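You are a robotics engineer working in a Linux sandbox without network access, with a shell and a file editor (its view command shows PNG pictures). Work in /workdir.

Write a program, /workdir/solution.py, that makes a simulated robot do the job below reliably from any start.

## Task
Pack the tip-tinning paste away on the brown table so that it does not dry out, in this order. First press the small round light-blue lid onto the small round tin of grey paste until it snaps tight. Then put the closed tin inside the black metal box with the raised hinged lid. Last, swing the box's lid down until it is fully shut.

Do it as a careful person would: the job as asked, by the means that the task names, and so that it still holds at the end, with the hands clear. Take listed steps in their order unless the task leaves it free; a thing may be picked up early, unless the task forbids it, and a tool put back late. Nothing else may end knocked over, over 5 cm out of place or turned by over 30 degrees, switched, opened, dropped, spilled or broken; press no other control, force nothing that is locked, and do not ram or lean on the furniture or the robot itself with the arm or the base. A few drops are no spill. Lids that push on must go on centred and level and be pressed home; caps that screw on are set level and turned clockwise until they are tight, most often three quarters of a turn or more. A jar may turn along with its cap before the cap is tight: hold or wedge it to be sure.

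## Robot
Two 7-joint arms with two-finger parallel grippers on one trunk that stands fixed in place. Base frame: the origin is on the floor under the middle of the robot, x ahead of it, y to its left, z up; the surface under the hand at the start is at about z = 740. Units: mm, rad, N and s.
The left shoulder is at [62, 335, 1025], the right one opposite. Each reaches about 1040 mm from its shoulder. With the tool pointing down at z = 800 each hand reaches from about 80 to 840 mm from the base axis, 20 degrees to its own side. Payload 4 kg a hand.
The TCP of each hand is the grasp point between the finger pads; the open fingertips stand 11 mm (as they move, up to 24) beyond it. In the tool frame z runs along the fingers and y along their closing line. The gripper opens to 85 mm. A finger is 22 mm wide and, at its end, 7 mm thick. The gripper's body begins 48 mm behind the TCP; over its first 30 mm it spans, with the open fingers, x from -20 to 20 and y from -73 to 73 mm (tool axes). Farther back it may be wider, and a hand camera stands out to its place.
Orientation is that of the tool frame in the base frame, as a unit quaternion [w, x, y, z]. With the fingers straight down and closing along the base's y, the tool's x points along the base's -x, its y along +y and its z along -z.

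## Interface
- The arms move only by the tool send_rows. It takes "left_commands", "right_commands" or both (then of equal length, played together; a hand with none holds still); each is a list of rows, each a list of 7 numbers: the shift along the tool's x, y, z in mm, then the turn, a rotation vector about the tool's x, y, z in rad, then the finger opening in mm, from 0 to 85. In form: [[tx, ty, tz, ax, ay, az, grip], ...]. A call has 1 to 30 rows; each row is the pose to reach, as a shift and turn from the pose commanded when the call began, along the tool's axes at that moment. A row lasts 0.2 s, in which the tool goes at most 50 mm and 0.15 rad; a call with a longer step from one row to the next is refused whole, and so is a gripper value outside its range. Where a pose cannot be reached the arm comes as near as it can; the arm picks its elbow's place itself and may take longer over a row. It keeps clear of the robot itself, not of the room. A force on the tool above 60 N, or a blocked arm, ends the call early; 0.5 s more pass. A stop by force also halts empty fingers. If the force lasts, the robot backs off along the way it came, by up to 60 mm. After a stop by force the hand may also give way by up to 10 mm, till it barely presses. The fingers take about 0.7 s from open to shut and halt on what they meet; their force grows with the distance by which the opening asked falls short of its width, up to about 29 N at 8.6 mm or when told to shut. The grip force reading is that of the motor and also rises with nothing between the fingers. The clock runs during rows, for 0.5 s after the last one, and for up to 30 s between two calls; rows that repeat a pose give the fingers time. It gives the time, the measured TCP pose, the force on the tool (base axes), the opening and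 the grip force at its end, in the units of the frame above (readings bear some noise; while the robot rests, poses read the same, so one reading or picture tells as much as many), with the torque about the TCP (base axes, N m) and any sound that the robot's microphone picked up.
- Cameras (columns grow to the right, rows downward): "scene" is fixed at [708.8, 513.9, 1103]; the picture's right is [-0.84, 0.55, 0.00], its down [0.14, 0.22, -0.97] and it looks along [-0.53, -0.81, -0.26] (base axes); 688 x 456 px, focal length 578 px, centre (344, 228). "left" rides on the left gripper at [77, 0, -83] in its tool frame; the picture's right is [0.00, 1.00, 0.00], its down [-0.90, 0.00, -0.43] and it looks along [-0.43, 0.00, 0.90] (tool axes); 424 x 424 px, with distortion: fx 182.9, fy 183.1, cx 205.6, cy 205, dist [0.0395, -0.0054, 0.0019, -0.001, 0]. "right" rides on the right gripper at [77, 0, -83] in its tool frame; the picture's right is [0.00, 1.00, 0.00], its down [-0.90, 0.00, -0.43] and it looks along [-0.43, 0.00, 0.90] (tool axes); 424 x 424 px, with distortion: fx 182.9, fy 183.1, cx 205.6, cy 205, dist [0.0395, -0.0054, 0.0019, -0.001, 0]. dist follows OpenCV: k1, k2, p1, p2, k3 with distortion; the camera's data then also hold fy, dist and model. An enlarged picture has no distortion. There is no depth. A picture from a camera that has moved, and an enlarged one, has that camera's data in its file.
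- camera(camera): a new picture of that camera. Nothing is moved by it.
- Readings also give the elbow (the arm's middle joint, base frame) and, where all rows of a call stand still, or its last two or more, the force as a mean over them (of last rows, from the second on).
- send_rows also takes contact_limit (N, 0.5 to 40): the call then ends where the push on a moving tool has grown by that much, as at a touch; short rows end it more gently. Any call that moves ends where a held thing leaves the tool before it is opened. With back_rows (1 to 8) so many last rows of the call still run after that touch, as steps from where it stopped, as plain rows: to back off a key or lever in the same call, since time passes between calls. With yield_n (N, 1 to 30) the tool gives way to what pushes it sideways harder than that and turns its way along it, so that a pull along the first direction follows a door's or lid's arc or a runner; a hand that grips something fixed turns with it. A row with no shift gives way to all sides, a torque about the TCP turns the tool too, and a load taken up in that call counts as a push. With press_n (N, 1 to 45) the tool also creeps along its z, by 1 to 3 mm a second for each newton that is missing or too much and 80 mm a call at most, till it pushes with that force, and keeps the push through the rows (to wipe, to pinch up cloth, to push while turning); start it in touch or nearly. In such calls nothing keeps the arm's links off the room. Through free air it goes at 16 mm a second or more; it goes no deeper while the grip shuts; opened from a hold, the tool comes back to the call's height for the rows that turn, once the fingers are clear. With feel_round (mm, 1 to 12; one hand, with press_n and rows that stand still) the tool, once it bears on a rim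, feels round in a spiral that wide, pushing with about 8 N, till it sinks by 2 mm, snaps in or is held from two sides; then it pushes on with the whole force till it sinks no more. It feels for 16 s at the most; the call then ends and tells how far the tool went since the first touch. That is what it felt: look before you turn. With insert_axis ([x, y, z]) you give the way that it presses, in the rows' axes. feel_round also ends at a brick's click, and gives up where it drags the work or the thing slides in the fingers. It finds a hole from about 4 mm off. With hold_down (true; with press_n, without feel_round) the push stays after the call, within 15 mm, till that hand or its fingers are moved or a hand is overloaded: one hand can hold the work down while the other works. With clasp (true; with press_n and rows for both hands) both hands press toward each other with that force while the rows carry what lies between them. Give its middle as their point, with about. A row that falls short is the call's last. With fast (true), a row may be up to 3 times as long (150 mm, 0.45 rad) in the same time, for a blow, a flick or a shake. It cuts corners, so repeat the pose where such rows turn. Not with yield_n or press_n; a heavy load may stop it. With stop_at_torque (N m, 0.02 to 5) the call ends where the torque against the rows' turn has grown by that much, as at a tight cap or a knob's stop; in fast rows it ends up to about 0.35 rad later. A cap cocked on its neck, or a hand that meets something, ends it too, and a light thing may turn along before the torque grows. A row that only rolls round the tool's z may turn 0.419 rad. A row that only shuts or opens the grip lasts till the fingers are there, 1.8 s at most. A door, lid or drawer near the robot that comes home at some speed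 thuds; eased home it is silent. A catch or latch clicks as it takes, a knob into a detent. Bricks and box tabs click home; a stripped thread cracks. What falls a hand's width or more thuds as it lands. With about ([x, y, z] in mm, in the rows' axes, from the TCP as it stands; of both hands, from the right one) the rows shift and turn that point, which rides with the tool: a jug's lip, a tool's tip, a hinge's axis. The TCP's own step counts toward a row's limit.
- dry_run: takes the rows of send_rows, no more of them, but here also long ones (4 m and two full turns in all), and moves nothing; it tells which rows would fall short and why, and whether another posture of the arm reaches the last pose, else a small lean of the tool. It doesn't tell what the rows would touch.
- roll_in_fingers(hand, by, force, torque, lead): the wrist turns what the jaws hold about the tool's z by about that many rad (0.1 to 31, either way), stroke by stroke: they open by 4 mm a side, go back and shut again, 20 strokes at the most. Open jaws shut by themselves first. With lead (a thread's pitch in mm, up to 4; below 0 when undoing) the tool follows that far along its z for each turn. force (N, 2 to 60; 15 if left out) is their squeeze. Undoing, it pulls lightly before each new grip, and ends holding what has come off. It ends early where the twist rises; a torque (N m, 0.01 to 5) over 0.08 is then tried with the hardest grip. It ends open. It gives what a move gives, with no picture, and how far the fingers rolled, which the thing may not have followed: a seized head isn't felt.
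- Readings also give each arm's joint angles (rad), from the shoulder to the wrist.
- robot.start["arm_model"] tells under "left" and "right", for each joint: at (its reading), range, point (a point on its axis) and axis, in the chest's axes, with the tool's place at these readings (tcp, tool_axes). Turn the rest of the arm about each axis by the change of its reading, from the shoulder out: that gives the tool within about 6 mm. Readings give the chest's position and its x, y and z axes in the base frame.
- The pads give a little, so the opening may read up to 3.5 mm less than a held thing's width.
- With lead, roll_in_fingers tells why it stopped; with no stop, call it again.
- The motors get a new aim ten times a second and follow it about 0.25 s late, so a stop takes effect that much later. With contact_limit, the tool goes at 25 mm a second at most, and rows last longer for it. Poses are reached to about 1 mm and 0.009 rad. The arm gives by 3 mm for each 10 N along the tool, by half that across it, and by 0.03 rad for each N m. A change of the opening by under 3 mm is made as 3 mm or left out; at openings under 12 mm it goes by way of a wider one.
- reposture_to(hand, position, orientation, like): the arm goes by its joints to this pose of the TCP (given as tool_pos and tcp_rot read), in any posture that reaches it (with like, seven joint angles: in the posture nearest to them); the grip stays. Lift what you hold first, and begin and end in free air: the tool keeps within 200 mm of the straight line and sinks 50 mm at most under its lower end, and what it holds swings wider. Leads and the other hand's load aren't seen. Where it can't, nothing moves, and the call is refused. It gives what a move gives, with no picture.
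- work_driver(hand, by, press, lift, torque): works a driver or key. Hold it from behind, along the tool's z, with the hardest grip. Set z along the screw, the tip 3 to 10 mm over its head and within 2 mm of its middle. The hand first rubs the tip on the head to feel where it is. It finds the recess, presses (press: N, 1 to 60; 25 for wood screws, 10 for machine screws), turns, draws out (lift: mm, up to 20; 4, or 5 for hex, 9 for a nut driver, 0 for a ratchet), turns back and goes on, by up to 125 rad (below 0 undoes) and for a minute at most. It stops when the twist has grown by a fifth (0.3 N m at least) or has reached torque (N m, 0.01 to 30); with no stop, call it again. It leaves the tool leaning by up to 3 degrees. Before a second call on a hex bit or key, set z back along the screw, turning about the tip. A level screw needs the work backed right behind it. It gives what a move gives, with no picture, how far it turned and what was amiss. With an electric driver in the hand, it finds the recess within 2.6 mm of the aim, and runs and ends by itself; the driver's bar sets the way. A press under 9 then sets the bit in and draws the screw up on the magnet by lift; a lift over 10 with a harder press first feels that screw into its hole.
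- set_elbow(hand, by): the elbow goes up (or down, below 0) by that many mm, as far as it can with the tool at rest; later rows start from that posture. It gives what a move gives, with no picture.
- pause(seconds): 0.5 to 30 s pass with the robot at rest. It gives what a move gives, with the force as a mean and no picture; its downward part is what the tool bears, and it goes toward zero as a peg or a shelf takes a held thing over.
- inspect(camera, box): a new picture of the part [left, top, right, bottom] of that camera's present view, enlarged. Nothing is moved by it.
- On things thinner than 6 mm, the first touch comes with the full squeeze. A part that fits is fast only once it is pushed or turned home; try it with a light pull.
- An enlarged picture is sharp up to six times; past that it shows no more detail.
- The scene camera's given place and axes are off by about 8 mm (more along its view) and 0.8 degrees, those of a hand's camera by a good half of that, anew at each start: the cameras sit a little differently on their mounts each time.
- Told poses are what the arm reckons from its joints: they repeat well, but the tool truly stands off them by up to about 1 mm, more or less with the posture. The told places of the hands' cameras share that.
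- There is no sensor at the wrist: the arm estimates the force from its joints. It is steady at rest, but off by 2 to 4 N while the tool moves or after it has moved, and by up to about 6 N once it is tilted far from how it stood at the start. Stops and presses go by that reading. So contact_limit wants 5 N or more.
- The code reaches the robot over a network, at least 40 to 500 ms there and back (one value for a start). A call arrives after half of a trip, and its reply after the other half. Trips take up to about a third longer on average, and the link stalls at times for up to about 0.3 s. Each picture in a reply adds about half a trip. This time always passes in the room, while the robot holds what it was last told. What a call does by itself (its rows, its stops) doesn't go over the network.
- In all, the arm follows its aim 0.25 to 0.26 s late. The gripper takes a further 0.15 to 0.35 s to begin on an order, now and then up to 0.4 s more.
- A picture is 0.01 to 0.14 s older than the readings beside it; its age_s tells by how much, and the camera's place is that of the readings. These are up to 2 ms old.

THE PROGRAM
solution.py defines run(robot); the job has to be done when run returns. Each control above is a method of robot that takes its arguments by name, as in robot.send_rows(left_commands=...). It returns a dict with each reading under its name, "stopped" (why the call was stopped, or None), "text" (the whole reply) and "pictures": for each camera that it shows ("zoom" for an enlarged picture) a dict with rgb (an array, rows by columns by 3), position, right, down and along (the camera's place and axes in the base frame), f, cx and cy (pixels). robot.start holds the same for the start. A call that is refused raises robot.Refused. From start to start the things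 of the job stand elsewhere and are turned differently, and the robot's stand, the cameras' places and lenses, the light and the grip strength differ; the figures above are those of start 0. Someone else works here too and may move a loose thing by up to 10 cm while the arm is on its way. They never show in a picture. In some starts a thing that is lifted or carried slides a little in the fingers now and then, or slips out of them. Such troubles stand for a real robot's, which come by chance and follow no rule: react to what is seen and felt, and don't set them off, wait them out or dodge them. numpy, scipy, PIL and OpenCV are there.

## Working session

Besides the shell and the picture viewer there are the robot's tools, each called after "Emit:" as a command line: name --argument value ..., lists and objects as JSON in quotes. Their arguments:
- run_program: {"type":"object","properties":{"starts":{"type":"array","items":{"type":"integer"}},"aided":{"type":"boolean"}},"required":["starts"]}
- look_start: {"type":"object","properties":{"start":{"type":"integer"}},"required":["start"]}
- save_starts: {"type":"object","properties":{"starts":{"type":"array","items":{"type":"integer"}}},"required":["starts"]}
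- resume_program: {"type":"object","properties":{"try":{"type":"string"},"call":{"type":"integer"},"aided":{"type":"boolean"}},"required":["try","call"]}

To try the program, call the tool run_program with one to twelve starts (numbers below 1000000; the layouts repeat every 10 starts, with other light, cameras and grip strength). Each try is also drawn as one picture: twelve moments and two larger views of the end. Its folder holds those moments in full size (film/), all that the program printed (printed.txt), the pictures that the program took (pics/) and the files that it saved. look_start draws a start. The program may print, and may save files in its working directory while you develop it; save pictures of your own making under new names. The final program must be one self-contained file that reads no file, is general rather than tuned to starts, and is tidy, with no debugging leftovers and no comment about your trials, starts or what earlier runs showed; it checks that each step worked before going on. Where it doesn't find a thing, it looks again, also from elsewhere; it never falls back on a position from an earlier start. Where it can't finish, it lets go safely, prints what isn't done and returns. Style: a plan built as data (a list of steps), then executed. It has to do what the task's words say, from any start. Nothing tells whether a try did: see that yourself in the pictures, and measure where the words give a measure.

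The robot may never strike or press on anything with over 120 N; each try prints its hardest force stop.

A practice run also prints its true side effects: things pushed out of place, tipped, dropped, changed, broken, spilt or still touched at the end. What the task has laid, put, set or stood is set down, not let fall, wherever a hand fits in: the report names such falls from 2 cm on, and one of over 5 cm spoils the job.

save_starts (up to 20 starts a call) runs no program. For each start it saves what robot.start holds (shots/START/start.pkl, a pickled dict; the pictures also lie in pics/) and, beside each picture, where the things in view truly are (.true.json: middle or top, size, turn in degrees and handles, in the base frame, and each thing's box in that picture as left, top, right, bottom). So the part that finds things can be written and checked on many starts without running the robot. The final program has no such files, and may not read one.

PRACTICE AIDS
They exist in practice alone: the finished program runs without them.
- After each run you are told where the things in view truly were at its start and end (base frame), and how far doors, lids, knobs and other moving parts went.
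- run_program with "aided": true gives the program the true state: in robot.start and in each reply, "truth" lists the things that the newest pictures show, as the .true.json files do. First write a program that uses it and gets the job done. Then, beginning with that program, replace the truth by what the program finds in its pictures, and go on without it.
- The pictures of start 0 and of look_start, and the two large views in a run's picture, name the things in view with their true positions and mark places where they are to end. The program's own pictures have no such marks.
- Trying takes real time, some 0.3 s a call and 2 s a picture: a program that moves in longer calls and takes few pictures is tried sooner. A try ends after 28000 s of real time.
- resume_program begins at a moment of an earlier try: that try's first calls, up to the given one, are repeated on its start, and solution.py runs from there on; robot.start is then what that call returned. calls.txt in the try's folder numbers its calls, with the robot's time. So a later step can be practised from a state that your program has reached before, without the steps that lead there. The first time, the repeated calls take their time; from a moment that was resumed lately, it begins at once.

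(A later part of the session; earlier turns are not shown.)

```bash
cd /workdir && ls && cat runs/010_start28/log.txt | head -80 && wc -l src/*.py
```

```text
__pycache__
base.py
boxdev.py
bv.py
cal.py
dev.py
dl.py
ex1.py
ex2.py
ex3.py
exp
lens.py
mk.sh
mont.py
pics
pr.sh
ringdev.py
runs
shots
solution.py
spotdev.py
spotview.py
src
src_v1
start0
tab.py
tilt.py
v
zdev.py
== find_lid_and_tin
locate_box -> True Box(643.4,64.4,42.4,102.2) doubt 6.2 merits [0.95, 0.95, 0.93, 0.92, 0.3] 
identify -> (lid, S([533.35, 98.84, 746.72] r13.5 seen 1.00 tilt 0.0)) [532.0, 98.0, 748.0]
identify -> (tin, S([442.48, 232.58, 756.94] r15.1 seen 0.71 tilt 0.0)) [442.0, 230.0, 748.0]
== pick_up_lid
  r t=9.7 n=20  p=[398.7, -234.7, 1066.7] yaw=37 Fz=0.8 w=85.3 g=0.0   
  r t=14.3 n=20  p=[330.1, -419.8, 1100.3] yaw=-109 Fz=2.4 w=85.3 g=0.0   
!! pick_up_lid Trouble('the hand has no room there') ['pick_up', 'reach_for_lid', 'grip_yaw', 'choose']
== find_lid_and_tin
locate_box -> True Box(641.7,63.5,42.2,102.7) doubt 5.7 merits [0.63, 0.63, 0.63, 0.62, 0.42] 
identify -> (lid, S([533.51, 98.63, 746.3] r13.5 seen 1.00 tilt 0.0)) [534.0, 98.0, 748.0]
identify -> (tin, S([442.57, 232.6, 756.54] r15.1 seen 0.68 tilt 0.0)) [442.0, 230.0, 748.0]
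== pick_up_lid
!! pick_up_lid Trouble('the hand has no room there') ['pick_up', 'reach_for_lid', 'grip_yaw', 'choose']
== find_lid_and_tin
locate_box -> True Box(641.3,64.2,42.3,102.9) doubt 5.7 merits [0.66, 0.65, 0.65, 0.65, 0.65] 
identify -> (lid, S([533.35, 98.97, 746.84] r13.5 seen 1.00 tilt 0.0)) [532.0, 98.0, 748.0]
identify -> (tin, S([442.55, 232.6, 756.73] r15.1 seen 0.69 tilt 0.0)) [442.0, 230.0, 748.0]
== pick_up_lid
!! pick_up_lid Trouble('the hand has no room there') ['pick_up', 'reach_for_lid', 'grip_yaw', 'choose']
== find_lid_and_tin
locate_box -> True Box(641.0,64.3,42.2,102.7) doubt 5.7 merits [0.66, 0.66, 0.65, 0.63, 0.63] 
identify -> (lid, S([533.32, 98.99, 746.89] r13.5 seen 1.00 tilt 0.0)) [532.0, 98.0, 748.0]
identify -> (tin, S([442.58, 232.59, 756.59] r15.1 seen 0.69 tilt 0.0)) [442.0, 230.0, 748.0]
== pick_up_lid
!! pick_up_lid Trouble('the hand has no room there') ['pick_up', 'reach_for_lid', 'grip_yaw', 'choose']
== find_lid_and_tin
locate_box -> True Box(640.7,64.9,42.2,102.8) doubt 5.7 merits [0.66, 0.65, 0.65, 0.65, 0.65] 
identify -> (lid, S([533.37, 98.93, 746.79] r13.5 seen 1.00 tilt 0.0)) [532.0, 98.0, 748.0]
identify -> (None, None) [442.0, 230.0, 748.0]
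identify -> (None, None) [762.0, -558.0, 748.0]
identify -> (tin, S([435.84, 232.33, 760.04] r15.1 seen 0.89 tilt 0.0)) [438.0, 248.0, 748.0]
== pick_up_lid
!! pick_up_lid Trouble('the hand has no room there') ['pick_up', 'reach_for_lid', 'grip_yaw', 'choose']
== find_lid_and_tin
locate_box -> True Box(640.6,65.0,42.1,102.7) doubt 5.7 merits [0.69, 0.69, 0.67, 0.67, 0.67] 
identify -> (lid, S([533.35, 98.93, 746.82] r13.5 seen 1.00 tilt 0.0)) [532.0, 98.0, 748.0]
identify -> (tin, S([442.6, 232.6, 756.58] r15.1 seen 0.69 tilt 0.0)) [442.0, 230.0, 748.0]
== pick_up_lid
!! pick_up_lid Trouble('the hand has no room there') ['pick_up', 'reach_for_lid', 'grip_yaw', 'choose']
== find_lid_and_tin
locate_box -> True Box(640.9,65.6,42.4,102.7) doubt 5.6 merits [0.69, 0.65, 0.65, 0.65, 0.64] 
identify -> (lid, S([533.34, 98.95, 746.82] r13.5 seen 1.00 tilt 0.0)) [532.0, 98.0, 748.0]
identify -> (tin, S([442.58, 232.61, 756.72] r15.1 seen 0.69 tilt 0.0)) [442.0, 230.0, 748.0]
== pick_up_lid
!! pick_up_lid Trouble('the hand has no room there') ['pick_up', 'reach_for_lid', 'grip_yaw', 'choose']
== find_lid_and_tin
locate_box -> True Box(641.1,65.9,42.2,102.7) doubt 5.6 merits [0.66, 0.65, 0.65, 0.65, 0.64] 
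identify -> (lid, S([533.39, 98.92, 746.76] r13.5 seen 1.00 tilt 0.0)) [532.0, 98.0, 748.0]
identify -> (tin, S([442.56, 232.64, 756.89] r15.1 seen 0.68 tilt 0.0)) [442.0, 230.0, 748.0]
== pick_up_lid
!! pick_up_lid Trouble('the hand has no room there') ['pick_up', 'reach_for_lid', 'grip_yaw', 'choose']
== find_lid_and_tin
locate_box -> True Box(640.2,65.5,42.1,102.7) doubt 5.6 merits [0.67, 0.67, 0.67, 0.65, -0.01] 
identify -> (lid, S([533.53, 98.61, 746.23] r13.5 seen 1.00 tilt 0.0)) [534.0, 98.0, 748.0]
identify -> (None, None) [442.0, 230.0, 748.0]
identify -> (None, None) [762.0, -558.0, 748.0]
identify -> (tin, S([435.8, 232.47, 760.04] r15.1 seen 0.88 tilt 0.0)) [438.0, 248.0, 748.0]
== pick_up_lid
!! pick_up_lid Trouble('the hand has no room there') ['pick_up', 'reach_for_lid', 'grip_yaw', 'choose']
== find_lid_and_tin
locate_box -> True Box(640.8,65.9,42.3,102.8) doubt 5.6 merits [0.69, 0.65, 0.65, 0.65, 0.64] 
identify -> (lid, S([533.49, 98.65, 746.3] r13.5 seen 1.00 tilt 0.0)) [534.0, 98.0, 748.0]
identify -> (tin, S([442.6, 232.56, 756.5] r15.1 seen 0.68 tilt 0.0)) [442.0, 230.0, 748.0]
== pick_up_lid
!! pick_up_lid Trouble('the hand has no room there') ['pick_up', 'reach_for_lid', 'grip_yaw', 'choose']
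== find_lid_and_tin
locate_box -> True Box(640.3,65.8,42.1,102.5) doubt 5.6 merits [0.68, 0.67, 0.67, 0.63, 0.63] 
identify -> (lid, S([533.33, 98.99, 746.88] r13.5 seen 1.00 tilt 0.0)) [532.0, 98.0, 748.0]
identify -> (tin, S([442.58, 232.58, 756.48] r15.1 seen 0.68 tilt 0.0)) [442.0, 230.0, 748.0]
== pick_up_lid
!! pick_up_lid Trouble('the hand has no room there') ['pick_up', 'reach_for_lid', 'grip_yaw', 'choose']
== find_lid_and_tin
locate_box -> True Box(640.4,65.7,42.1,102.6) doubt 5.6 merits [0.68, 0.65, 0.65, 0.64, 0.27] 
identify -> (lid, S([533.51, 98.6, 746.19] r13.5 seen 1.00 tilt 0.0)) [534.0, 98.0, 748.0]
identify -> (tin, S([442.61, 232.59, 756.53] r15.1 seen 0.69 tilt 0.0)) [442.0, 230.0, 748.0]
== pick_up_lid
!! pick_up_lid Trouble('the hand has no room there') ['pick_up', 'reach_for_lid', 'grip_yaw', 'choose']
== find_lid_and_tin
locate_box -> True Box(640.6,65.8,42.2,102.7) doubt 5.6 merits [0.65, 0.64, 0.64, 0.64, 0.37] 
   87 src/a_head.py
  166 src/b_geom.py
   54 src/c_view.py
  123 src/d_ring.py
  147 src/dev_collect.py
   21 src/e_spots.py
  145 src/f_box.py
  163 src/g_arm.py
  333 src/h_job.py
  206 src/i_steps.py
   42 src/z_log.py
 1487 total
```

```bash
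cd /workdir && cat src/a_head.py src/b_geom.py src/g_arm.py
```

```text
"""Close the tin of tip-tinning paste, put it into the black box and shut the box.

Units are mm, rad and N, in the robot's base frame. The tool always points straight down, so a
tool pose is (x, y, z, yaw), where yaw is the direction of the tool's x axis (the camera's side).
"""
from collections import namedtuple
from itertools import product
from types import SimpleNamespace

import cv2
import numpy as np
from numpy.lib.stride_tricks import sliding_window_view
from scipy import ndimage
from scipy.optimize import least_squares
from scipy.sparse import coo_matrix
from scipy.sparse.csgraph import dijkstra
from scipy.spatial.transform import Rotation

UP = np.array([0.0, 0.0, 1.0])
HANDS = ("left", "right")
TABLE_GUESS = 740.0

# The things.
LID_RADIUS, LID_HEIGHT, TIN_HEIGHT, CLOSED_HEIGHT = 17.5, 6.0, 9.8, 12.7
BOX_WIDTH, BOX_DEPTH, BOX_HEIGHT, BOX_FLOOR = 120.0, 100.0, 42.0, 4.0
FLAP_WIDTH, FLAP_LENGTH, FLAP_THICKNESS = 124.0, 103.0, 2.7

# The robot.
SHOULDER = {"left": np.array([62.0, 335.0, 1025.0]), "right": np.array([62.0, -335.0, 1025.0])}
REACH = (230.0, 700.0)
WRIST_RANGE = np.radians(160.0)

# How far a camera may sit off its reckoned place: shifts and turns in its own axes.
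HAND_DOUBT = np.array([5, 5, 9, 0.006, 0.006, 0.006])
SCENE_DOUBT = np.array([8, 8, 16, 0.014, 0.014, 0.014])
CHECKED_HAND_DOUBT = np.array([1, 1, 1.5, 0.003, 0.003, 0.003])
CHECKED_SCENE_DOUBT = np.array([3, 3, 5, 0.004, 0.004, 0.004])

# The moves. Heights are those of the TCP above the table; the hand clears the raised flap at HOVER.
HOVER, CLOSE_UP, GRIP_HEIGHT = 192.0, 65.0, 25.3
CARRY_LIFT, WALL_LIFT = 22.0, BOX_HEIGHT + 6.0
WIDE_OPEN, AROUND, RELEASE, GRIP, SHUT = 85.0, 50.0, 46.0, 20.0, 0.0
PEEK = 38.0
PARKING = {"left": (330.0, 300.0, 1100.0, 1.9), "right": (330.0, -420.0, 1100.0, -1.9)}
LOOKOUTS = [("left", (430.0, 120.0, 1080.0, -2.6)), ("right", (430.0, -160.0, 1080.0, 2.6)),
            ("left", (540.0, 200.0, 1020.0, 1.4)), ("right", (540.0, -200.0, 1020.0, -1.4))]
HANDOVER = np.array([440.0, 0.0, TABLE_GUESS])


class Trouble(Exception):
    """Something did not go as planned; the step may be tried again."""


def wrap(angle):
    return (angle + np.pi) % (2 * np.pi) - np.pi


def heading(yaw):
    return np.array([np.cos(yaw), np.sin(yaw), 0.0])


def pose_at(place, z, yaw):
    return np.array([place[0], place[1], z, yaw])


def apart(a, b):
    """The distance between two points as seen from above."""
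    return np.linalg.norm(np.subtract(a[..., :2], b[..., :2]), axis=-1)


def tilt_of(normal):
    return np.arccos(min(abs(normal[2]), 1.0))


def circle(count):
    angles = np.arange(count) * 2 * np.pi / count
    return np.column_stack([np.cos(angles), np.sin(angles), np.zeros(count)])


def tool_axes(yaw):
    c, s = np.cos(yaw), np.sin(yaw)
    return np.array([[c, s, 0.0], [s, -c, 0.0], [0.0, 0.0, -1.0]])


def fingertip(opening):
    """How far the fingertips stand beyond the TCP."""
    return float(np.interp(opening, [0, 20, 35, 42, 48, 60, 85], [24.1, 24.1, 23.2, 22.4, 21.4, 18.8, 11.0]))


# ---------------------------------------------------------------- the box and the room for the hand

class Box(namedtuple("Box", "x y facing flap table")):
    """The box: its middle, the direction from its hinge to its front, and the angle of its lid (the flap)."""

    @property
    def middle(self):
        return np.array([self.x, self.y, self.table])

    @property
    def front(self):
        return heading(self.facing)

    @property
    def side(self):
        return heading(self.facing + np.pi / 2)

    @property
    def hinge(self):
        return self.middle - self.front * BOX_DEPTH / 2 + UP * BOX_HEIGHT

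    def body_block(self):
        """A block is (middle, axes as rows, half sizes)."""
        half = np.array([BOX_DEPTH, BOX_WIDTH, BOX_HEIGHT]) / 2
        return self.middle + UP * half[2], np.array([self.front, self.side, UP]), half

    def flap_block(self, extra=0.0):
        along = self.front * np.cos(self.flap) + UP * np.sin(self.flap)
        outward = UP * np.cos(self.flap) - self.front * np.sin(self.flap)
        half = np.array([FLAP_LENGTH + extra, FLAP_WIDTH, FLAP_THICKNESS]) / 2
        return self.hinge + along * (half[0] - 1) + outward * half[2], np.array([along, self.side, outward]), half

    def obstacles(self):
        middle, axes, half = self.body_block()
        blocks = [self.flap_block(extra=6.0)]
        for axis in (0, 1):
            wall = half.copy()
            wall[axis] = 1.0
            blocks += [(middle + sign * (half[axis] - 1) * axes[axis], axes, wall) for sign in (-1, 1)]
        return blocks

    def contains(self, point):
        offset = point - self.middle
        return abs(offset @ self.front) < BOX_DEPTH / 2 and abs(offset @ self.side) < BOX_WIDTH / 2


def box_shift(old, new):
    """How far the farthest part of the box has moved, roughly."""
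    return apart(old.middle, new.middle) + 60 * abs(wrap(new.facing - old.facing)) + 20 * abs(new.flap - old.flap)


def hand_spheres(opening, holding=False):
    """The hand as spheres (x, y, z, radius) in the tool frame."""
    tip, gap = fingertip(opening), opening / 2
    spheres = [(0, 0, -65, 30), (0, 0, -110, 42), (0, 0, -150, 48), (82, 0, -103, 24), (55, 0, -115, 12)]
    for s in (-1, 1):
        spheres += [(x, s * (gap + 4), tip - 5, 5.5) for x in (-6, 6)]
        spheres += [(x, s * (gap + 7), tip - up, 8) for x in (-4, 4) for up in (16, 26, 36)]
        spheres += [(x, s * (gap + out), tip - 47, 10) for x in (-10, 10) for out in (10, 21)]
        low, high = np.array([0, s * (gap + 12), tip - 50]), np.array([0, s * (49 + 0.11 * opening), -68])
        spheres += [(*(low + (high - low) * k), 19) for k in (0.3, 0.65, 1)]
        spheres += [(0, s * 30, -80, 24), (-40, s * 8, -98, 20), (-40, s * 8, -115, 20), (62, s * 25, -151, 26)]
    if holding:
        spheres += [(x, y, tip - 2, 4) for x, y, _ in 14 * circle(8)]
    return np.array(spheres, float)


def distance_to(blocks, points):
    nearest = np.full(points.shape[:-1], np.inf)
    for middle, axes, half in blocks:
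        outside = np.maximum(np.abs((points - middle) @ axes.T) - half, 0)
        nearest = np.minimum(nearest, np.linalg.norm(outside, axis=-1))
    return nearest


def placed(poses, points):
    """Points of the tool frame in the base frame, for each of many poses."""
    poses = np.asarray(poses, float)[..., None, :]
    c, s = np.cos(poses[..., 3]), np.sin(poses[..., 3])
    x, y, z = points[:, 0], points[:, 1], points[:, 2]
    return np.stack([poses[..., 0] + c * x + s * y, poses[..., 1] + s * x - c * y, poses[..., 2] - z], axis=-1)


def clearance(poses, spheres, blocks):
    return (distance_to(blocks, placed(poses, spheres)) - spheres[:, 3]).min(axis=-1)


def wrist_angle(hand, poses):
    """The yaw counted from the direction in which the arm stretches."""
    offset = poses[..., :2] - SHOULDER[hand][:2]
    return poses[..., 3] - np.arctan2(offset[..., 1], offset[..., 0])


def strain(hand, places):
    """How awkward a place is for an arm; above 1 it is out of reach."""
    offset = np.asarray(places, float)[..., :2] - SHOULDER[hand][:2]
    distance = np.linalg.norm(offset, axis=-1)
    across = np.arctan2(-offset[..., 1] * np.sign(SHOULDER[hand][1]), offset[..., 0])
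    return np.maximum.reduce([distance / REACH[1], REACH[0] / distance, across / np.radians(72)])


def in_reach(places):
    """Whether one arm or the other reaches the places, or nearly."""
    return np.minimum(*(strain(hand, places) for hand in HANDS)) < 1.05


def in_range(hand, poses):
    return (strain(hand, poses) <= 1) & (np.abs(wrist_angle(hand, poses)) <= WRIST_RANGE)


def span(start, end, step, turn_step):
    """Evenly spaced poses after the start, up to the end."""
    change = np.asarray(end, float) - start
    count = int(np.ceil(max(np.linalg.norm(change[:3]) / step, abs(change[3]) / turn_step, 1)))
    return start + change * (np.arange(1, count + 1) / count)[:, None]


def along(start, waypoints, step):
    """Evenly spaced poses after the start, through all waypoints."""
    return np.concatenate([span(a, b, step, 0.13) for a, b in zip([start, *waypoints], waypoints)])


def low_route(hand, start, end, spheres, blocks, near_edge):
    """Waypoints from one pose to another of the same height that go round the obstacles, or None."""
    margin = min(18.0, clearance(np.array([start, end]), spheres, blocks).min() - 1)

    def free(poses):
        return in_range(hand, poses) & (clearance(poses, spheres, blocks) >= margin)

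    def straight(a, b):
        return free(span(a, b, 5, 0.05)[:-1]).all()

    if straight(start, end):
        return [end]
    axes = np.arange(250, 760, 20.0), np.arange(-560, 570, 20.0), np.radians(np.arange(-240, 241, 15.0))
    x, y, yaw = np.meshgrid(*axes, indexing="ij")
    nodes = np.stack([x, y, np.full(x.shape, end[2]), yaw], axis=-1).reshape(-1, 4)
    usable = in_range(hand, nodes)
    usable[usable] = clearance(nodes[usable], spheres, blocks) >= max(margin, 12)
    index = np.arange(len(nodes)).reshape(x.shape)
    pairs = [(index[:-1], index[1:]), (index[:, :-1], index[:, 1:]), (index[..., :-1], index[..., 1:]),
             (index[:-1, :-1], index[1:, 1:]), (index[:-1, 1:], index[1:, :-1])]
    links = np.concatenate([np.column_stack([a.ravel(), b.ravel()]) for a, b in pairs])
    links = links[usable[links].all(axis=1)]
    scale = np.array([1, 1, 0, 40.0])
    for k, pose in enumerate((start, end)):
        nearest = np.argsort(np.where(usable, np.linalg.norm((nodes - pose) * scale, axis=1), np.inf))[:40]
        reached = [(len(nodes) + k, n) for n in nearest if straight(pose, nodes[n])]
        links = np.vstack([links, np.array(reached, int).reshape(-1, 2)])
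    nodes = np.vstack([nodes, start, end])
    a, b = nodes[links[:, 0]], nodes[links[:, 1]]
    cost = np.linalg.norm((a - b) * scale, axis=1) * (1 + np.maximum(near_edge - a[:, 0], 0) / 25) + 1e-3
    graph = coo_matrix((cost, links.T), shape=(len(nodes),) * 2)
    length, before = dijkstra(graph, directed=False, indices=len(nodes) - 1, return_predecessors=True)
    chain = [len(nodes) - 2]
    if not np.isfinite(length[chain[0]]):
        return None
    while before[chain[-1]] >= 0:
        chain.append(before[chain[-1]])
    route, at = [], 0
    while at < len(chain) - 1:
        at = next((k for k in range(len(chain) - 1, at + 1, -1) if straight(nodes[chain[at]], nodes[chain[k]])), at + 1)
        route.append(nodes[chain[at]])
    return route


# ---------------------------------------------------------------- cameras and arms

class Camera:
    def __init__(self, robot, name, doubt):
        self.robot, self.name, self.doubt = robot, name, doubt
        self.mount_error = np.zeros(6)

    def view(self):
        return View(self.robot.camera(camera=self.name)["pictures"][self.name], self.mount_error)


class HandCamera(Camera):
    def __init__(self, robot, hand, readings):
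        super().__init__(robot, hand, HAND_DOUBT)
        self.readings, self.checked = readings, False
        self.first_picture = robot.start["pictures"][hand]
        self.first_frame = tool_frame(robot.start, hand)

    def present_view(self):
        """The camera at its present place, without a new picture."""
        (origin, old_axes), (position, axes) = self.first_frame, tool_frame(self.readings, self.name)
        turn = axes @ old_axes.T
        picture = {**self.first_picture, **{key: turn @ self.first_picture[key] for key in ("right", "down", "along")}}
        picture["position"] = position + turn @ (self.first_picture["position"] - origin)
        return View(picture, self.mount_error)

    def zoom(self, point, radius):
        view = self.present_view()
        pixels = view.project(point + radius * circle(12))
        half = np.clip(np.ptp(pixels, axis=0).max() / 2, 30, view.size.min() / 2)
        middle = np.clip((pixels.min(axis=0) + pixels.max(axis=0)) / 2, half, view.size - half)
        box = [int(value) for value in (*(middle - half), *(middle + half))]
        return View(self.robot.inspect(camera=self.name, box=box)["pictures"]["zoom"], self.mount_error)

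    def sight(self, name, guess, reach=12.0):
        """Measure the lid or the tin near the guess; None if it isn't there."""
        reach, rise = (reach, 12.0) if self.checked else (24.0, 28.0)
        return SIGHT[name](self.zoom(guess, LID_RADIUS + reach + 3), guess, reach, rise)

    def check_mount(self, sightings, top_height):
        """Work out the mount error from sightings of one resting thing, taken at different yaws."""
        in_camera = [(s.top - s.view.position) @ s.view.axes.T for s in sightings]

        def misses(values):
            corrected = Rotation.from_rotvec(values[3:6]).apply(in_camera) + values[:3]
            tops = [s.view.told_position + point @ s.view.told_axes for s, point in zip(sightings, corrected)]
            return np.array(tops) - (*values[6:], top_height)

        def residuals(values):
            return np.append(misses(values) / (0.3, 0.3, 1.0), values[:6] / HAND_DOUBT)

        values = least_squares(residuals, np.append(np.zeros(6), sightings[-1].top[:2]), x_scale="jac").x
        if np.abs(misses(values)[:, :2]).max() > 1.0 or np.abs(values[:6] / HAND_DOUBT).max() > 4.5:
            raise Trouble("the views from different sides don't agree")
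        self.mount_error, self.doubt, self.checked = values[:6], CHECKED_HAND_DOUBT, True
        return np.append(values[6:], top_height)


class Arm:
    def __init__(self, robot, hand, readings):
        self.robot, self.hand, self.readings = robot, hand, readings
        self.camera = HandCamera(robot, hand, readings)
        self.opening = float(np.clip(self.read("gripper_width"), SHUT, WIDE_OPEN))
        self.sounds = ""
        self.aim, self.arrivals = tool_frame(readings, hand), 1

    def read(self, key):
        return self.readings[f"{self.hand}_{key}"]

    @property
    def pose(self):
        """The measured pose; the wrist joint tells how far the yaw has wound up."""
        position, axes = tool_frame(self.readings, self.hand)
        wrist = self.read("joint angles")[6] * (-1 if self.hand == "left" else 1)
        pose = np.append(position, np.arctan2(axes[1, 0], axes[0, 0]))
        pose[3] += 2 * np.pi * np.round((wrist - wrist_angle(self.hand, pose)) / (2 * np.pi))
        return pose

    @property
    def holding(self):
        width = self.read("gripper_width")
        return self.opening == GRIP and abs(width - 2 * LID_RADIUS) < 6 and self.read("grasp_force") > 4

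    def send(self, steps, **options):
        """Play shifts and turns at the present opening; gives the reason for an early stop, or None."""
        rows = [[*map(float, step), self.opening] for step in steps]
        reply = self.robot.send_rows(**{f"{self.hand}_commands": rows}, **options)
        self.readings.update(reply)
        self.sounds += f" {reply.get('heard') or ''}"
        return reply["stopped"]

    def follow(self, poses, **options):
        """Rows count from the commanded pose, which is best known as a mean over the last arrivals."""
        origin, axes = self.aim
        stopped = self.send([[*(pose[:3] - origin) @ axes, *Rotation.from_matrix(axes.T @ tool_axes(pose[3])).as_rotvec()]
                             for pose in poses], **options)
        position, axes = tool_frame(self.readings, self.hand)
        goal, goal_axes = poses[-1][:3], tool_axes(poses[-1][3])
        self.arrivals = 1 if stopped or np.linalg.norm(position - goal) > 2 else min(self.arrivals + 1, 6)
        turn = Rotation.from_matrix(goal_axes.T @ axes).as_rotvec() / self.arrivals
        self.aim = goal + (position - goal) / self.arrivals, goal_axes @ Rotation.from_rotvec(turn).as_matrix()
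        return stopped

    def move(self, waypoints, step, **options):
        poses = along(self.pose, waypoints, step)
        for first in range(0, len(poses), 20):
            stopped = self.follow(poses[first:first + 20], **options)
            if stopped:
                return stopped
        return None

    def go(self, *waypoints, step=40.0, **options):
        """Move through the waypoints and make sure that the hand got there."""
        for rest in (waypoints, waypoints[-1:]):
            stopped = self.move(rest, step, **options)
            if stopped:
                raise Trouble(f"the {self.hand} arm {stopped[:90]}")
            miss = self.pose - waypoints[-1]
            if np.linalg.norm(miss[:3]) < 2.5 and abs(miss[3]) < 0.04:
                return
        raise Trouble(f"the {self.hand} hand doesn't reach {np.round(waypoints[-1][:3])}")

    def creep(self, *waypoints):
        """A slow move that ends in Trouble if the hand meets anything."""
        self.go(*waypoints, step=10.0, contact_limit=10)

    def above(self, z):
        pose = self.pose
        return pose_at(pose, z, pose[3])

    def rise(self, z):
        if self.pose[2] < z - 2.5:
            self.go(self.above(z))

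    def fly(self, goal, safe_height):
        """Travel above everything on the table, unwinding the wrist first if it is near its limit."""
        self.rise(safe_height)
        pose = self.pose
        wrist = wrist_angle(self.hand, pose)
        if abs(wrist) > 2.4:
            pose[3] += np.clip(wrist, -1.9, 1.9) - wrist
        self.go(pose, goal)

    def touch(self, pose, step=2.0):
        """Go down toward the pose till something is felt; whether it was."""
        return bool(self.move([pose], step, contact_limit=6))

    def set_opening(self, opening):
        if abs(opening - self.opening) > 1:
            self.opening = opening
            self.send([np.zeros(6)])

    def press_until(self, sound, forces):
        """Press down harder and harder till the sound is heard, and ease off; whether it was heard."""
        start, still = self.pose[2], [np.zeros(6)] * 6
        for force in forces:
            if sound in self.sounds or self.send(still, press_n=force) or self.pose[2] < start - 5:
                break
        self.send(still, press_n=4)
        self.aim, self.arrivals = tool_frame(self.readings, self.hand), 1
        return sound in self.sounds
```

```bash
cd /workdir && cat src/h_job.py
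```

```text
# ---------------------------------------------------------------- the job

YAWS = np.radians(np.arange(-240.0, 240.0, 5.0))
CLOSED, STOWED, SHUT_AWAY = "the lid pressed onto the tin", "the closed tin put into the box", "the box shut"


class Job:
    """What is known about the table, and the skills from which the steps are made."""

    def __init__(self, robot):
        self.readings = dict(robot.start)
        self.arms = {hand: Arm(robot, hand, self.readings) for hand in HANDS}
        self.scene = Camera(robot, "scene", SCENE_DOUBT)
        self.arm = None                 # the arm at work
        self.table = TABLE_GUESS
        self.box, self.box_doubt = None, np.inf
        self.tops = {}                  # the middle of the top of the "lid" and of the open "tin"
        self.free_spot = None           # near here a held thing can be put back
        self.hang = 0.0                 # how far the held thing's underside is below the TCP
        self.label_depth = None         # how far below the TCP its label was seen at that hang
        self.done = set()
        self.setbacks = 0

    @property
    def hover(self):
        return self.table + HOVER

    @property
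    def thickness(self):
        """The height of what the hand takes by the lid: the lid alone, or the closed tin."""
        return CLOSED_HEIGHT if CLOSED in self.done else LID_HEIGHT

    def resting_top(self, name, place):
        """The height of a thing's top if it lies flat at that place."""
        ground = self.table + (BOX_FLOOR if self.box and self.box.contains(place) else 0)
        return ground + (TIN_HEIGHT if name == "tin" else self.thickness)

    def is_raised(self, top):
        """Whether the lid, with its top there, lies on something."""
        return top[2] > self.resting_top("lid", top) + 3

    # Looking.

    def look(self):
        cameras = [arm.camera for arm in self.arms.values()] + [self.scene]
        return {camera: camera.view() for camera in cameras}

    def locate_box(self, views, flaps=None):
        """Fit the box near its last place, else anywhere in reach; whether it was found."""
        spheres = robot_spheres(self.readings)
        views = [BoxView(view, spheres, camera.doubt) for camera, view in views.items()]
        old, fits = self.box, []
        flaps = np.radians(flaps or [100.0]) if flaps or not old else [old.flap]
        if old:
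            kept = fit_box(views, old._replace(table=self.table))
            places = level_grid(old.middle * (1, 1, 0), 126, 14).reshape(-1, 3)
            guesses = search_box(views, places, old.facing + np.radians(np.arange(-45, 46, 15)), flaps, self.table)
            fits = [kept._replace(merit=kept.merit + 0.15)] + [fit_box(views, guess) for guess in guesses[:4]]
        if max((fit.merit for fit in fits), default=-1) < 0.15:
            places = level_grid(np.array([480.0, 0.0, 0.0]), 560, 18).reshape(-1, 3)
            guesses = search_box(views, places[in_reach(places)], np.arange(24) * np.pi / 12, flaps, self.table)
            fits += [fit_box(views, guess) for guess in guesses[:10]]
        best = max(fits, key=lambda fit: fit.merit)
        if best.merit < 0.15:
            return False
        moved = not old or box_shift(old, best.box) > 4 * best.doubt
        if moved or best.doubt < 1.5 * self.box_doubt:
            self.box, self.box_doubt = best.box, best.doubt if moved else min(best.doubt, self.box_doubt)
            if best.doubt < 8:
                self.scene.mount_error = self.scene.mount_error - best.slips[-1]
                self.scene.doubt = CHECKED_SCENE_DOUBT
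        return True

    def watch_box(self, flaps=None):
        """Look at the box again; whether it now stands elsewhere."""
        old = self.box
        if not self.locate_box(self.look(), flaps):
            raise Trouble("the box is out of sight")
        return box_shift(old, self.box) > 8

    def note(self, name, sighting, camera):
        """Only a checked camera from nearby tells a thing's height; else it is taken to lie flat."""
        top, flat = sighting.top, self.resting_top(name, sighting.top)
        trusted = camera.checked and np.linalg.norm(top - sighting.view.position) < 380
        if not trusted or abs(top[2] - flat) < 3:
            top = sighting.view.on_plane(top, UP * flat)
        if name == "lid" or camera.checked or name not in self.tops or apart(top, self.tops[name]) > 25:
            self.tops[name] = top

    def locate_round_things(self, views, names):
        """Take a closer look at the likeliest spots in the hands' views; gives the names of the things found."""
        spots = []
        for camera, view in views.items():
            for score, place in round_spots(view, self.table) if names and camera is not self.scene else []:
                held = [view.on_plane(arm.pose[:3] - 18 * UP, place) for arm in self.arms.values() if arm.holding]
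                if all(apart(place, lid) > 24 for lid in held):
                    spots.append((min(score, 1) + 0.5 * camera.checked, place, camera))
        found = {}
        for _, place, camera in sorted(spots, key=lambda spot: -spot[0])[:9]:
            if not names <= set(found) and all(apart(place, other) > 22 for other in found.values()):
                name, sighting = identify(camera.zoom(place, 40), place)
                if sighting and name not in found:
                    found[name] = place
                    if name in names:
                        self.note(name, sighting, camera)
        return names & set(found)

    def survey(self, names, flaps=None):
        """Find the box and the named things; for what isn't seen, look again from elsewhere."""
        missing = {"box", *names}
        for hand, lookout in [(None, None), *LOOKOUTS]:
            if hand:
                self.use(hand).set_opening(WIDE_OPEN)
                self.arm.fly(np.array(lookout), self.hover)
            views = self.look()
            if "box" in missing and self.locate_box(views, flaps):
                missing.remove("box")
            missing -= self.locate_round_things(views, missing - {"box"})
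            if missing == {"tin"} and self.is_raised(self.tops["lid"]):
                if "tin" not in self.tops or apart(*self.tops.values()) > 2 * LID_RADIUS:
                    self.tops["tin"] = self.tops["lid"] - UP * LID_HEIGHT
                return
            if not missing:
                return
        raise Trouble("not found: the " + " and the ".join(sorted(missing)))

    def measure(self, name, reach=12.0):
        """Measure a thing from where the hand is."""
        sighting = self.arm.camera.sight(name, self.tops[name], reach)
        if not sighting:
            raise Trouble(f"the {name} is not where it was")
        self.tops[name] = sighting.top
        return sighting

    def check_camera(self):
        """With the hand over the lid, see it from three sides to learn how the hand's camera is mounted."""
        arm, height, sightings = self.arm, self.tops["lid"][2], []
        if not arm.camera.checked:
            pose = arm.pose
            inward = -np.sign(wrist_angle(arm.hand, pose)) or 1
            for turn in (0.0, 0.9, 1.8):
                arm.go(pose + (0, 0, 0, inward * turn))
                sightings.append(self.measure("lid"))
            self.tops["lid"] = arm.camera.check_mount(sightings, height)

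    def check_hold(self):
        if not self.arm.holding:
            raise Trouble("the hand has lost its hold")

    def watch_hold(self):
        """See how the held thing sits, and follow it if it has slid down.

        Gives its label's middle from the TCP, in the tool's axes, and its tilt; None if the label doesn't show.
        """
        self.check_hold()
        position, axes = tool_frame(self.readings, self.arm.hand)
        guess = position - UP * (self.hang - self.thickness)
        sighting = fit_ring(self.arm.camera.zoom(guess, 30), LABEL_EDGE, guess, 10, 8, TILTS)
        if sighting.seen < 0.6:
            return None
        offset = (sighting.top - position) @ axes
        if self.label_depth is None:
            self.label_depth = offset[2]
        elif abs(offset[2] - self.label_depth) > 1:
            self.hang, self.label_depth = self.hang + offset[2] - self.label_depth, offset[2]
        return offset, tilt_of(-sighting.normal @ axes)

    # Moving.

    def use(self, hand):
        """Work with that hand; the other one gets out of the way and watches."""
        other = self.arms["right" if hand == "left" else "left"]
        parking = np.array(PARKING[other.hand])
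        if np.abs(other.pose - parking).max() > 3:
            other.fly(parking, self.hover)
            other.set_opening(WIDE_OPEN)
        self.arm = self.arms[hand]
        return self.arm

    def use_hand_for(self, first, then):
        """Work with the hand that best reaches both places, and at any rate the first; don't change lightly."""

        def awkwardness(hand):
            worst = strain(hand, [first, then]).max()
            return strain(hand, first) > 1, worst > 1, worst - 0.1 * (self.arms[hand] is self.arm)

        return self.use(min(HANDS, key=awkwardness))

    def choose(self, options, spheres, blocks, near_yaw, penalty=0.0):
        """Of some options, each a set of poses for the hand, the one with most room and ease."""
        hand = self.arm.hand
        room = clearance(options, spheres, blocks).min(axis=1)
        twist = np.maximum(np.abs(wrist_angle(hand, options)).max(axis=1) - np.radians(125), 0)
        cost = penalty + 2 * np.abs(options[:, 0, 3] - near_yaw) + 20 * twist - np.minimum(room, 30)
        cost[~in_range(hand, options).all(axis=1) | (room < 0)] = np.inf
        if not np.isfinite(cost.min()):
            raise Trouble("the hand has no room there")
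        return options[cost.argmin()]

    def columns(self, places, lowest, yaws=YAWS):
        """For each place and yaw, the poses on the way down to it."""
        heights = np.append(np.arange(lowest, self.hover - 40, 15), self.hover - 40)
        return np.array([[pose_at(place, z, yaw) for z in heights] for place in places for yaw in yaws])

    def grip_yaw(self, near_yaw, normal=UP, yaws=YAWS):
        """A yaw at which the fingers get down beside the lid, close across its slope and miss the open tin."""
        top, across = self.tops["lid"], np.zeros(3)
        if tilt_of(normal) > np.radians(4):
            across = normal
        elif CLOSED not in self.done and 3 < apart(top, self.tops["tin"]) < 60:
            across = self.tops["tin"] - top
        askew = 80 * np.abs(np.sin(yaws - np.arctan2(across[1], across[0]))) * across.any()
        options = self.columns([top], self.table + fingertip(AROUND), yaws)
        return self.choose(options, hand_spheres(AROUND), self.box.obstacles(), near_yaw, askew)[0, 3]

    def reach_for_lid(self, near_yaw):
        """Bring the open fingers close above the lid, looking on the way; gives the last sighting and the yaw."""
        arm = self.arm
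        near_yaw += (0.0, 1.0, -1.0)[self.setbacks % 3]     # another view and another hold after a setback
        arm.fly(pose_at(self.tops["lid"], self.hover, self.grip_yaw(near_yaw)), self.hover)
        arm.set_opening(AROUND)
        self.check_camera()
        lid = self.measure("lid", reach=16)
        self.watch_box()
        yaw = self.grip_yaw(near_yaw, lid.normal)
        arm.go(pose_at(lid.top, self.hover, yaw))
        arm.creep(arm.above(self.table + CLOSE_UP))
        self.watch_box()
        return self.measure("lid"), self.grip_yaw(yaw, yaws=np.array([yaw]))

    def pick_up(self, near_yaw):
        """Grip the lid, or the closed tin by its lid, with the fingertips just off the table; whether it lay flat."""
        arm = self.arm
        lid, yaw = self.reach_for_lid(near_yaw)
        top, tips = lid.top, fingertip(AROUND)
        arm.creep(pose_at(top, self.table + CLOSE_UP, yaw), pose_at(top, self.table + tips + 14, yaw))
        felt = arm.touch(pose_at(top, self.table + tips - 14, yaw))
        ground = arm.pose[2] - tips
        if not felt or ground > top[2] - self.thickness + 3:
            raise Trouble("the fingers didn't come down beside the lid")
        if not self.box.contains(top):
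            self.table = ground
        raised = self.is_raised(top)
        bottom = max(top[2] - self.thickness - 2, ground) if raised else ground
        arm.go(pose_at(top, bottom + GRIP_HEIGHT, yaw))
        if apart(self.measure("lid", reach=6).top, arm.pose) > 3.5:
            raise Trouble("the lid is off the middle between the fingers")
        arm.sounds = ""
        arm.set_opening(GRIP)
        self.hang, self.label_depth, self.free_spot = arm.pose[2] - bottom, None, top
        self.watch_hold()
        return not raised

    def carry_path(self, goal):
        """Poses to the goal's place and yaw, low over the table; higher only where they cross the box's wall."""
        start, spheres, blocks = self.arm.pose, hand_spheres(2 * LID_RADIUS, holding=True), self.box.obstacles()
        low = self.table + self.hang + CARRY_LIFT
        crossing = self.box.contains(start[:3]) or self.box.contains(goal[:3])
        z = self.table + self.hang + WALL_LIFT if crossing else low
        ends = pose_at(start, z, start[3]), pose_at(goal, z, goal[3])
        near_edge = min(start[0], goal[0], self.box.x - BOX_DEPTH / 2)
        route = low_route(self.arm.hand, *ends, spheres, blocks[:1] if crossing else blocks, near_edge)
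        if route is None:
            raise Trouble("there is no way past the box")
        path = np.vstack([ends[0], along(ends[0], route, 20)])
        lowered = path * (1, 1, 0, 1) + (0, 0, low, 0)
        count = 0 if self.box.contains(start[:3]) else np.cumprod(clearance(lowered, spheres, blocks) > 15).sum()
        return np.vstack([lowered[:count], path[max(count - 1, 0):]])

    def carry(self, find_goal):
        """Carry the held thing in short legs, and plan anew when it has slid or the box has been moved."""
        path = self.carry_path(find_goal())
        for _ in range(25):
            self.arm.go(*path[:9], step=21)
            hang = self.hang
            self.watch_hold()
            path = self.carry_path(find_goal()) if self.watch_box() or self.hang > hang else path[9:]
            if not len(path):
                return
        raise Trouble("the box doesn't stay in one place")

    def hand_over_if_far(self, destination):
        """Where this arm can't reach the destination, the thing is to be left where both arms reach it."""
        if strain(self.arm.hand, destination) > 1:
            self.free_spot = HANDOVER
            raise Trouble("the other arm has to take over")

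    def lower_and_release(self, ground):
        arm, contact = self.arm, ground + self.hang
        arm.creep(arm.above(min(contact + 11, arm.pose[2])))
        felt = arm.touch(arm.above(contact - 10))
        self.check_hold()
        if not felt:
            raise Trouble("nothing bears the held thing")
        arm.set_opening(RELEASE)
        self.tops["lid"] = np.append(arm.pose[:2], ground + self.thickness)
        arm.rise(self.hover)

    def put_back(self):
        """Set the held thing down near the free spot, clear of the box and the open tin."""

        def spot():
            places = level_grid(self.free_spot, 90, 30).reshape(-1, 3)
            free = (distance_to([self.box.body_block()], places) > 35) & (places[:, 0] > self.free_spot[0] - 1)
            if CLOSED not in self.done:
                free &= apart(places, self.tops["tin"]) > 55
            if not free.any():
                raise Trouble("there is no free spot on the table")
            options = self.columns(places[free], self.table + self.hang)
            detour = np.abs(options[:, 0, :2] - self.free_spot[:2]) @ (0.4, 0.3)
            spheres = hand_spheres(RELEASE, holding=True)
            return self.choose(options, spheres, self.box.obstacles(), self.arm.pose[3], detour)[0]

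        self.carry(spot)
        self.lower_and_release(self.table)

    def clear_hands(self):
        """Leave nothing in the fingers and raise the hand."""
        arm = self.arm
        if arm is None:
            return
        if arm.holding:
            try:
                self.put_back()
            except Trouble as trouble:
                print(f"setback while putting it back: {trouble}")
                if arm.holding:
                    arm.touch(arm.above(self.table + self.hang - 10))
        if arm.opening == GRIP:
            arm.set_opening(RELEASE)
        arm.rise(self.hover)
```

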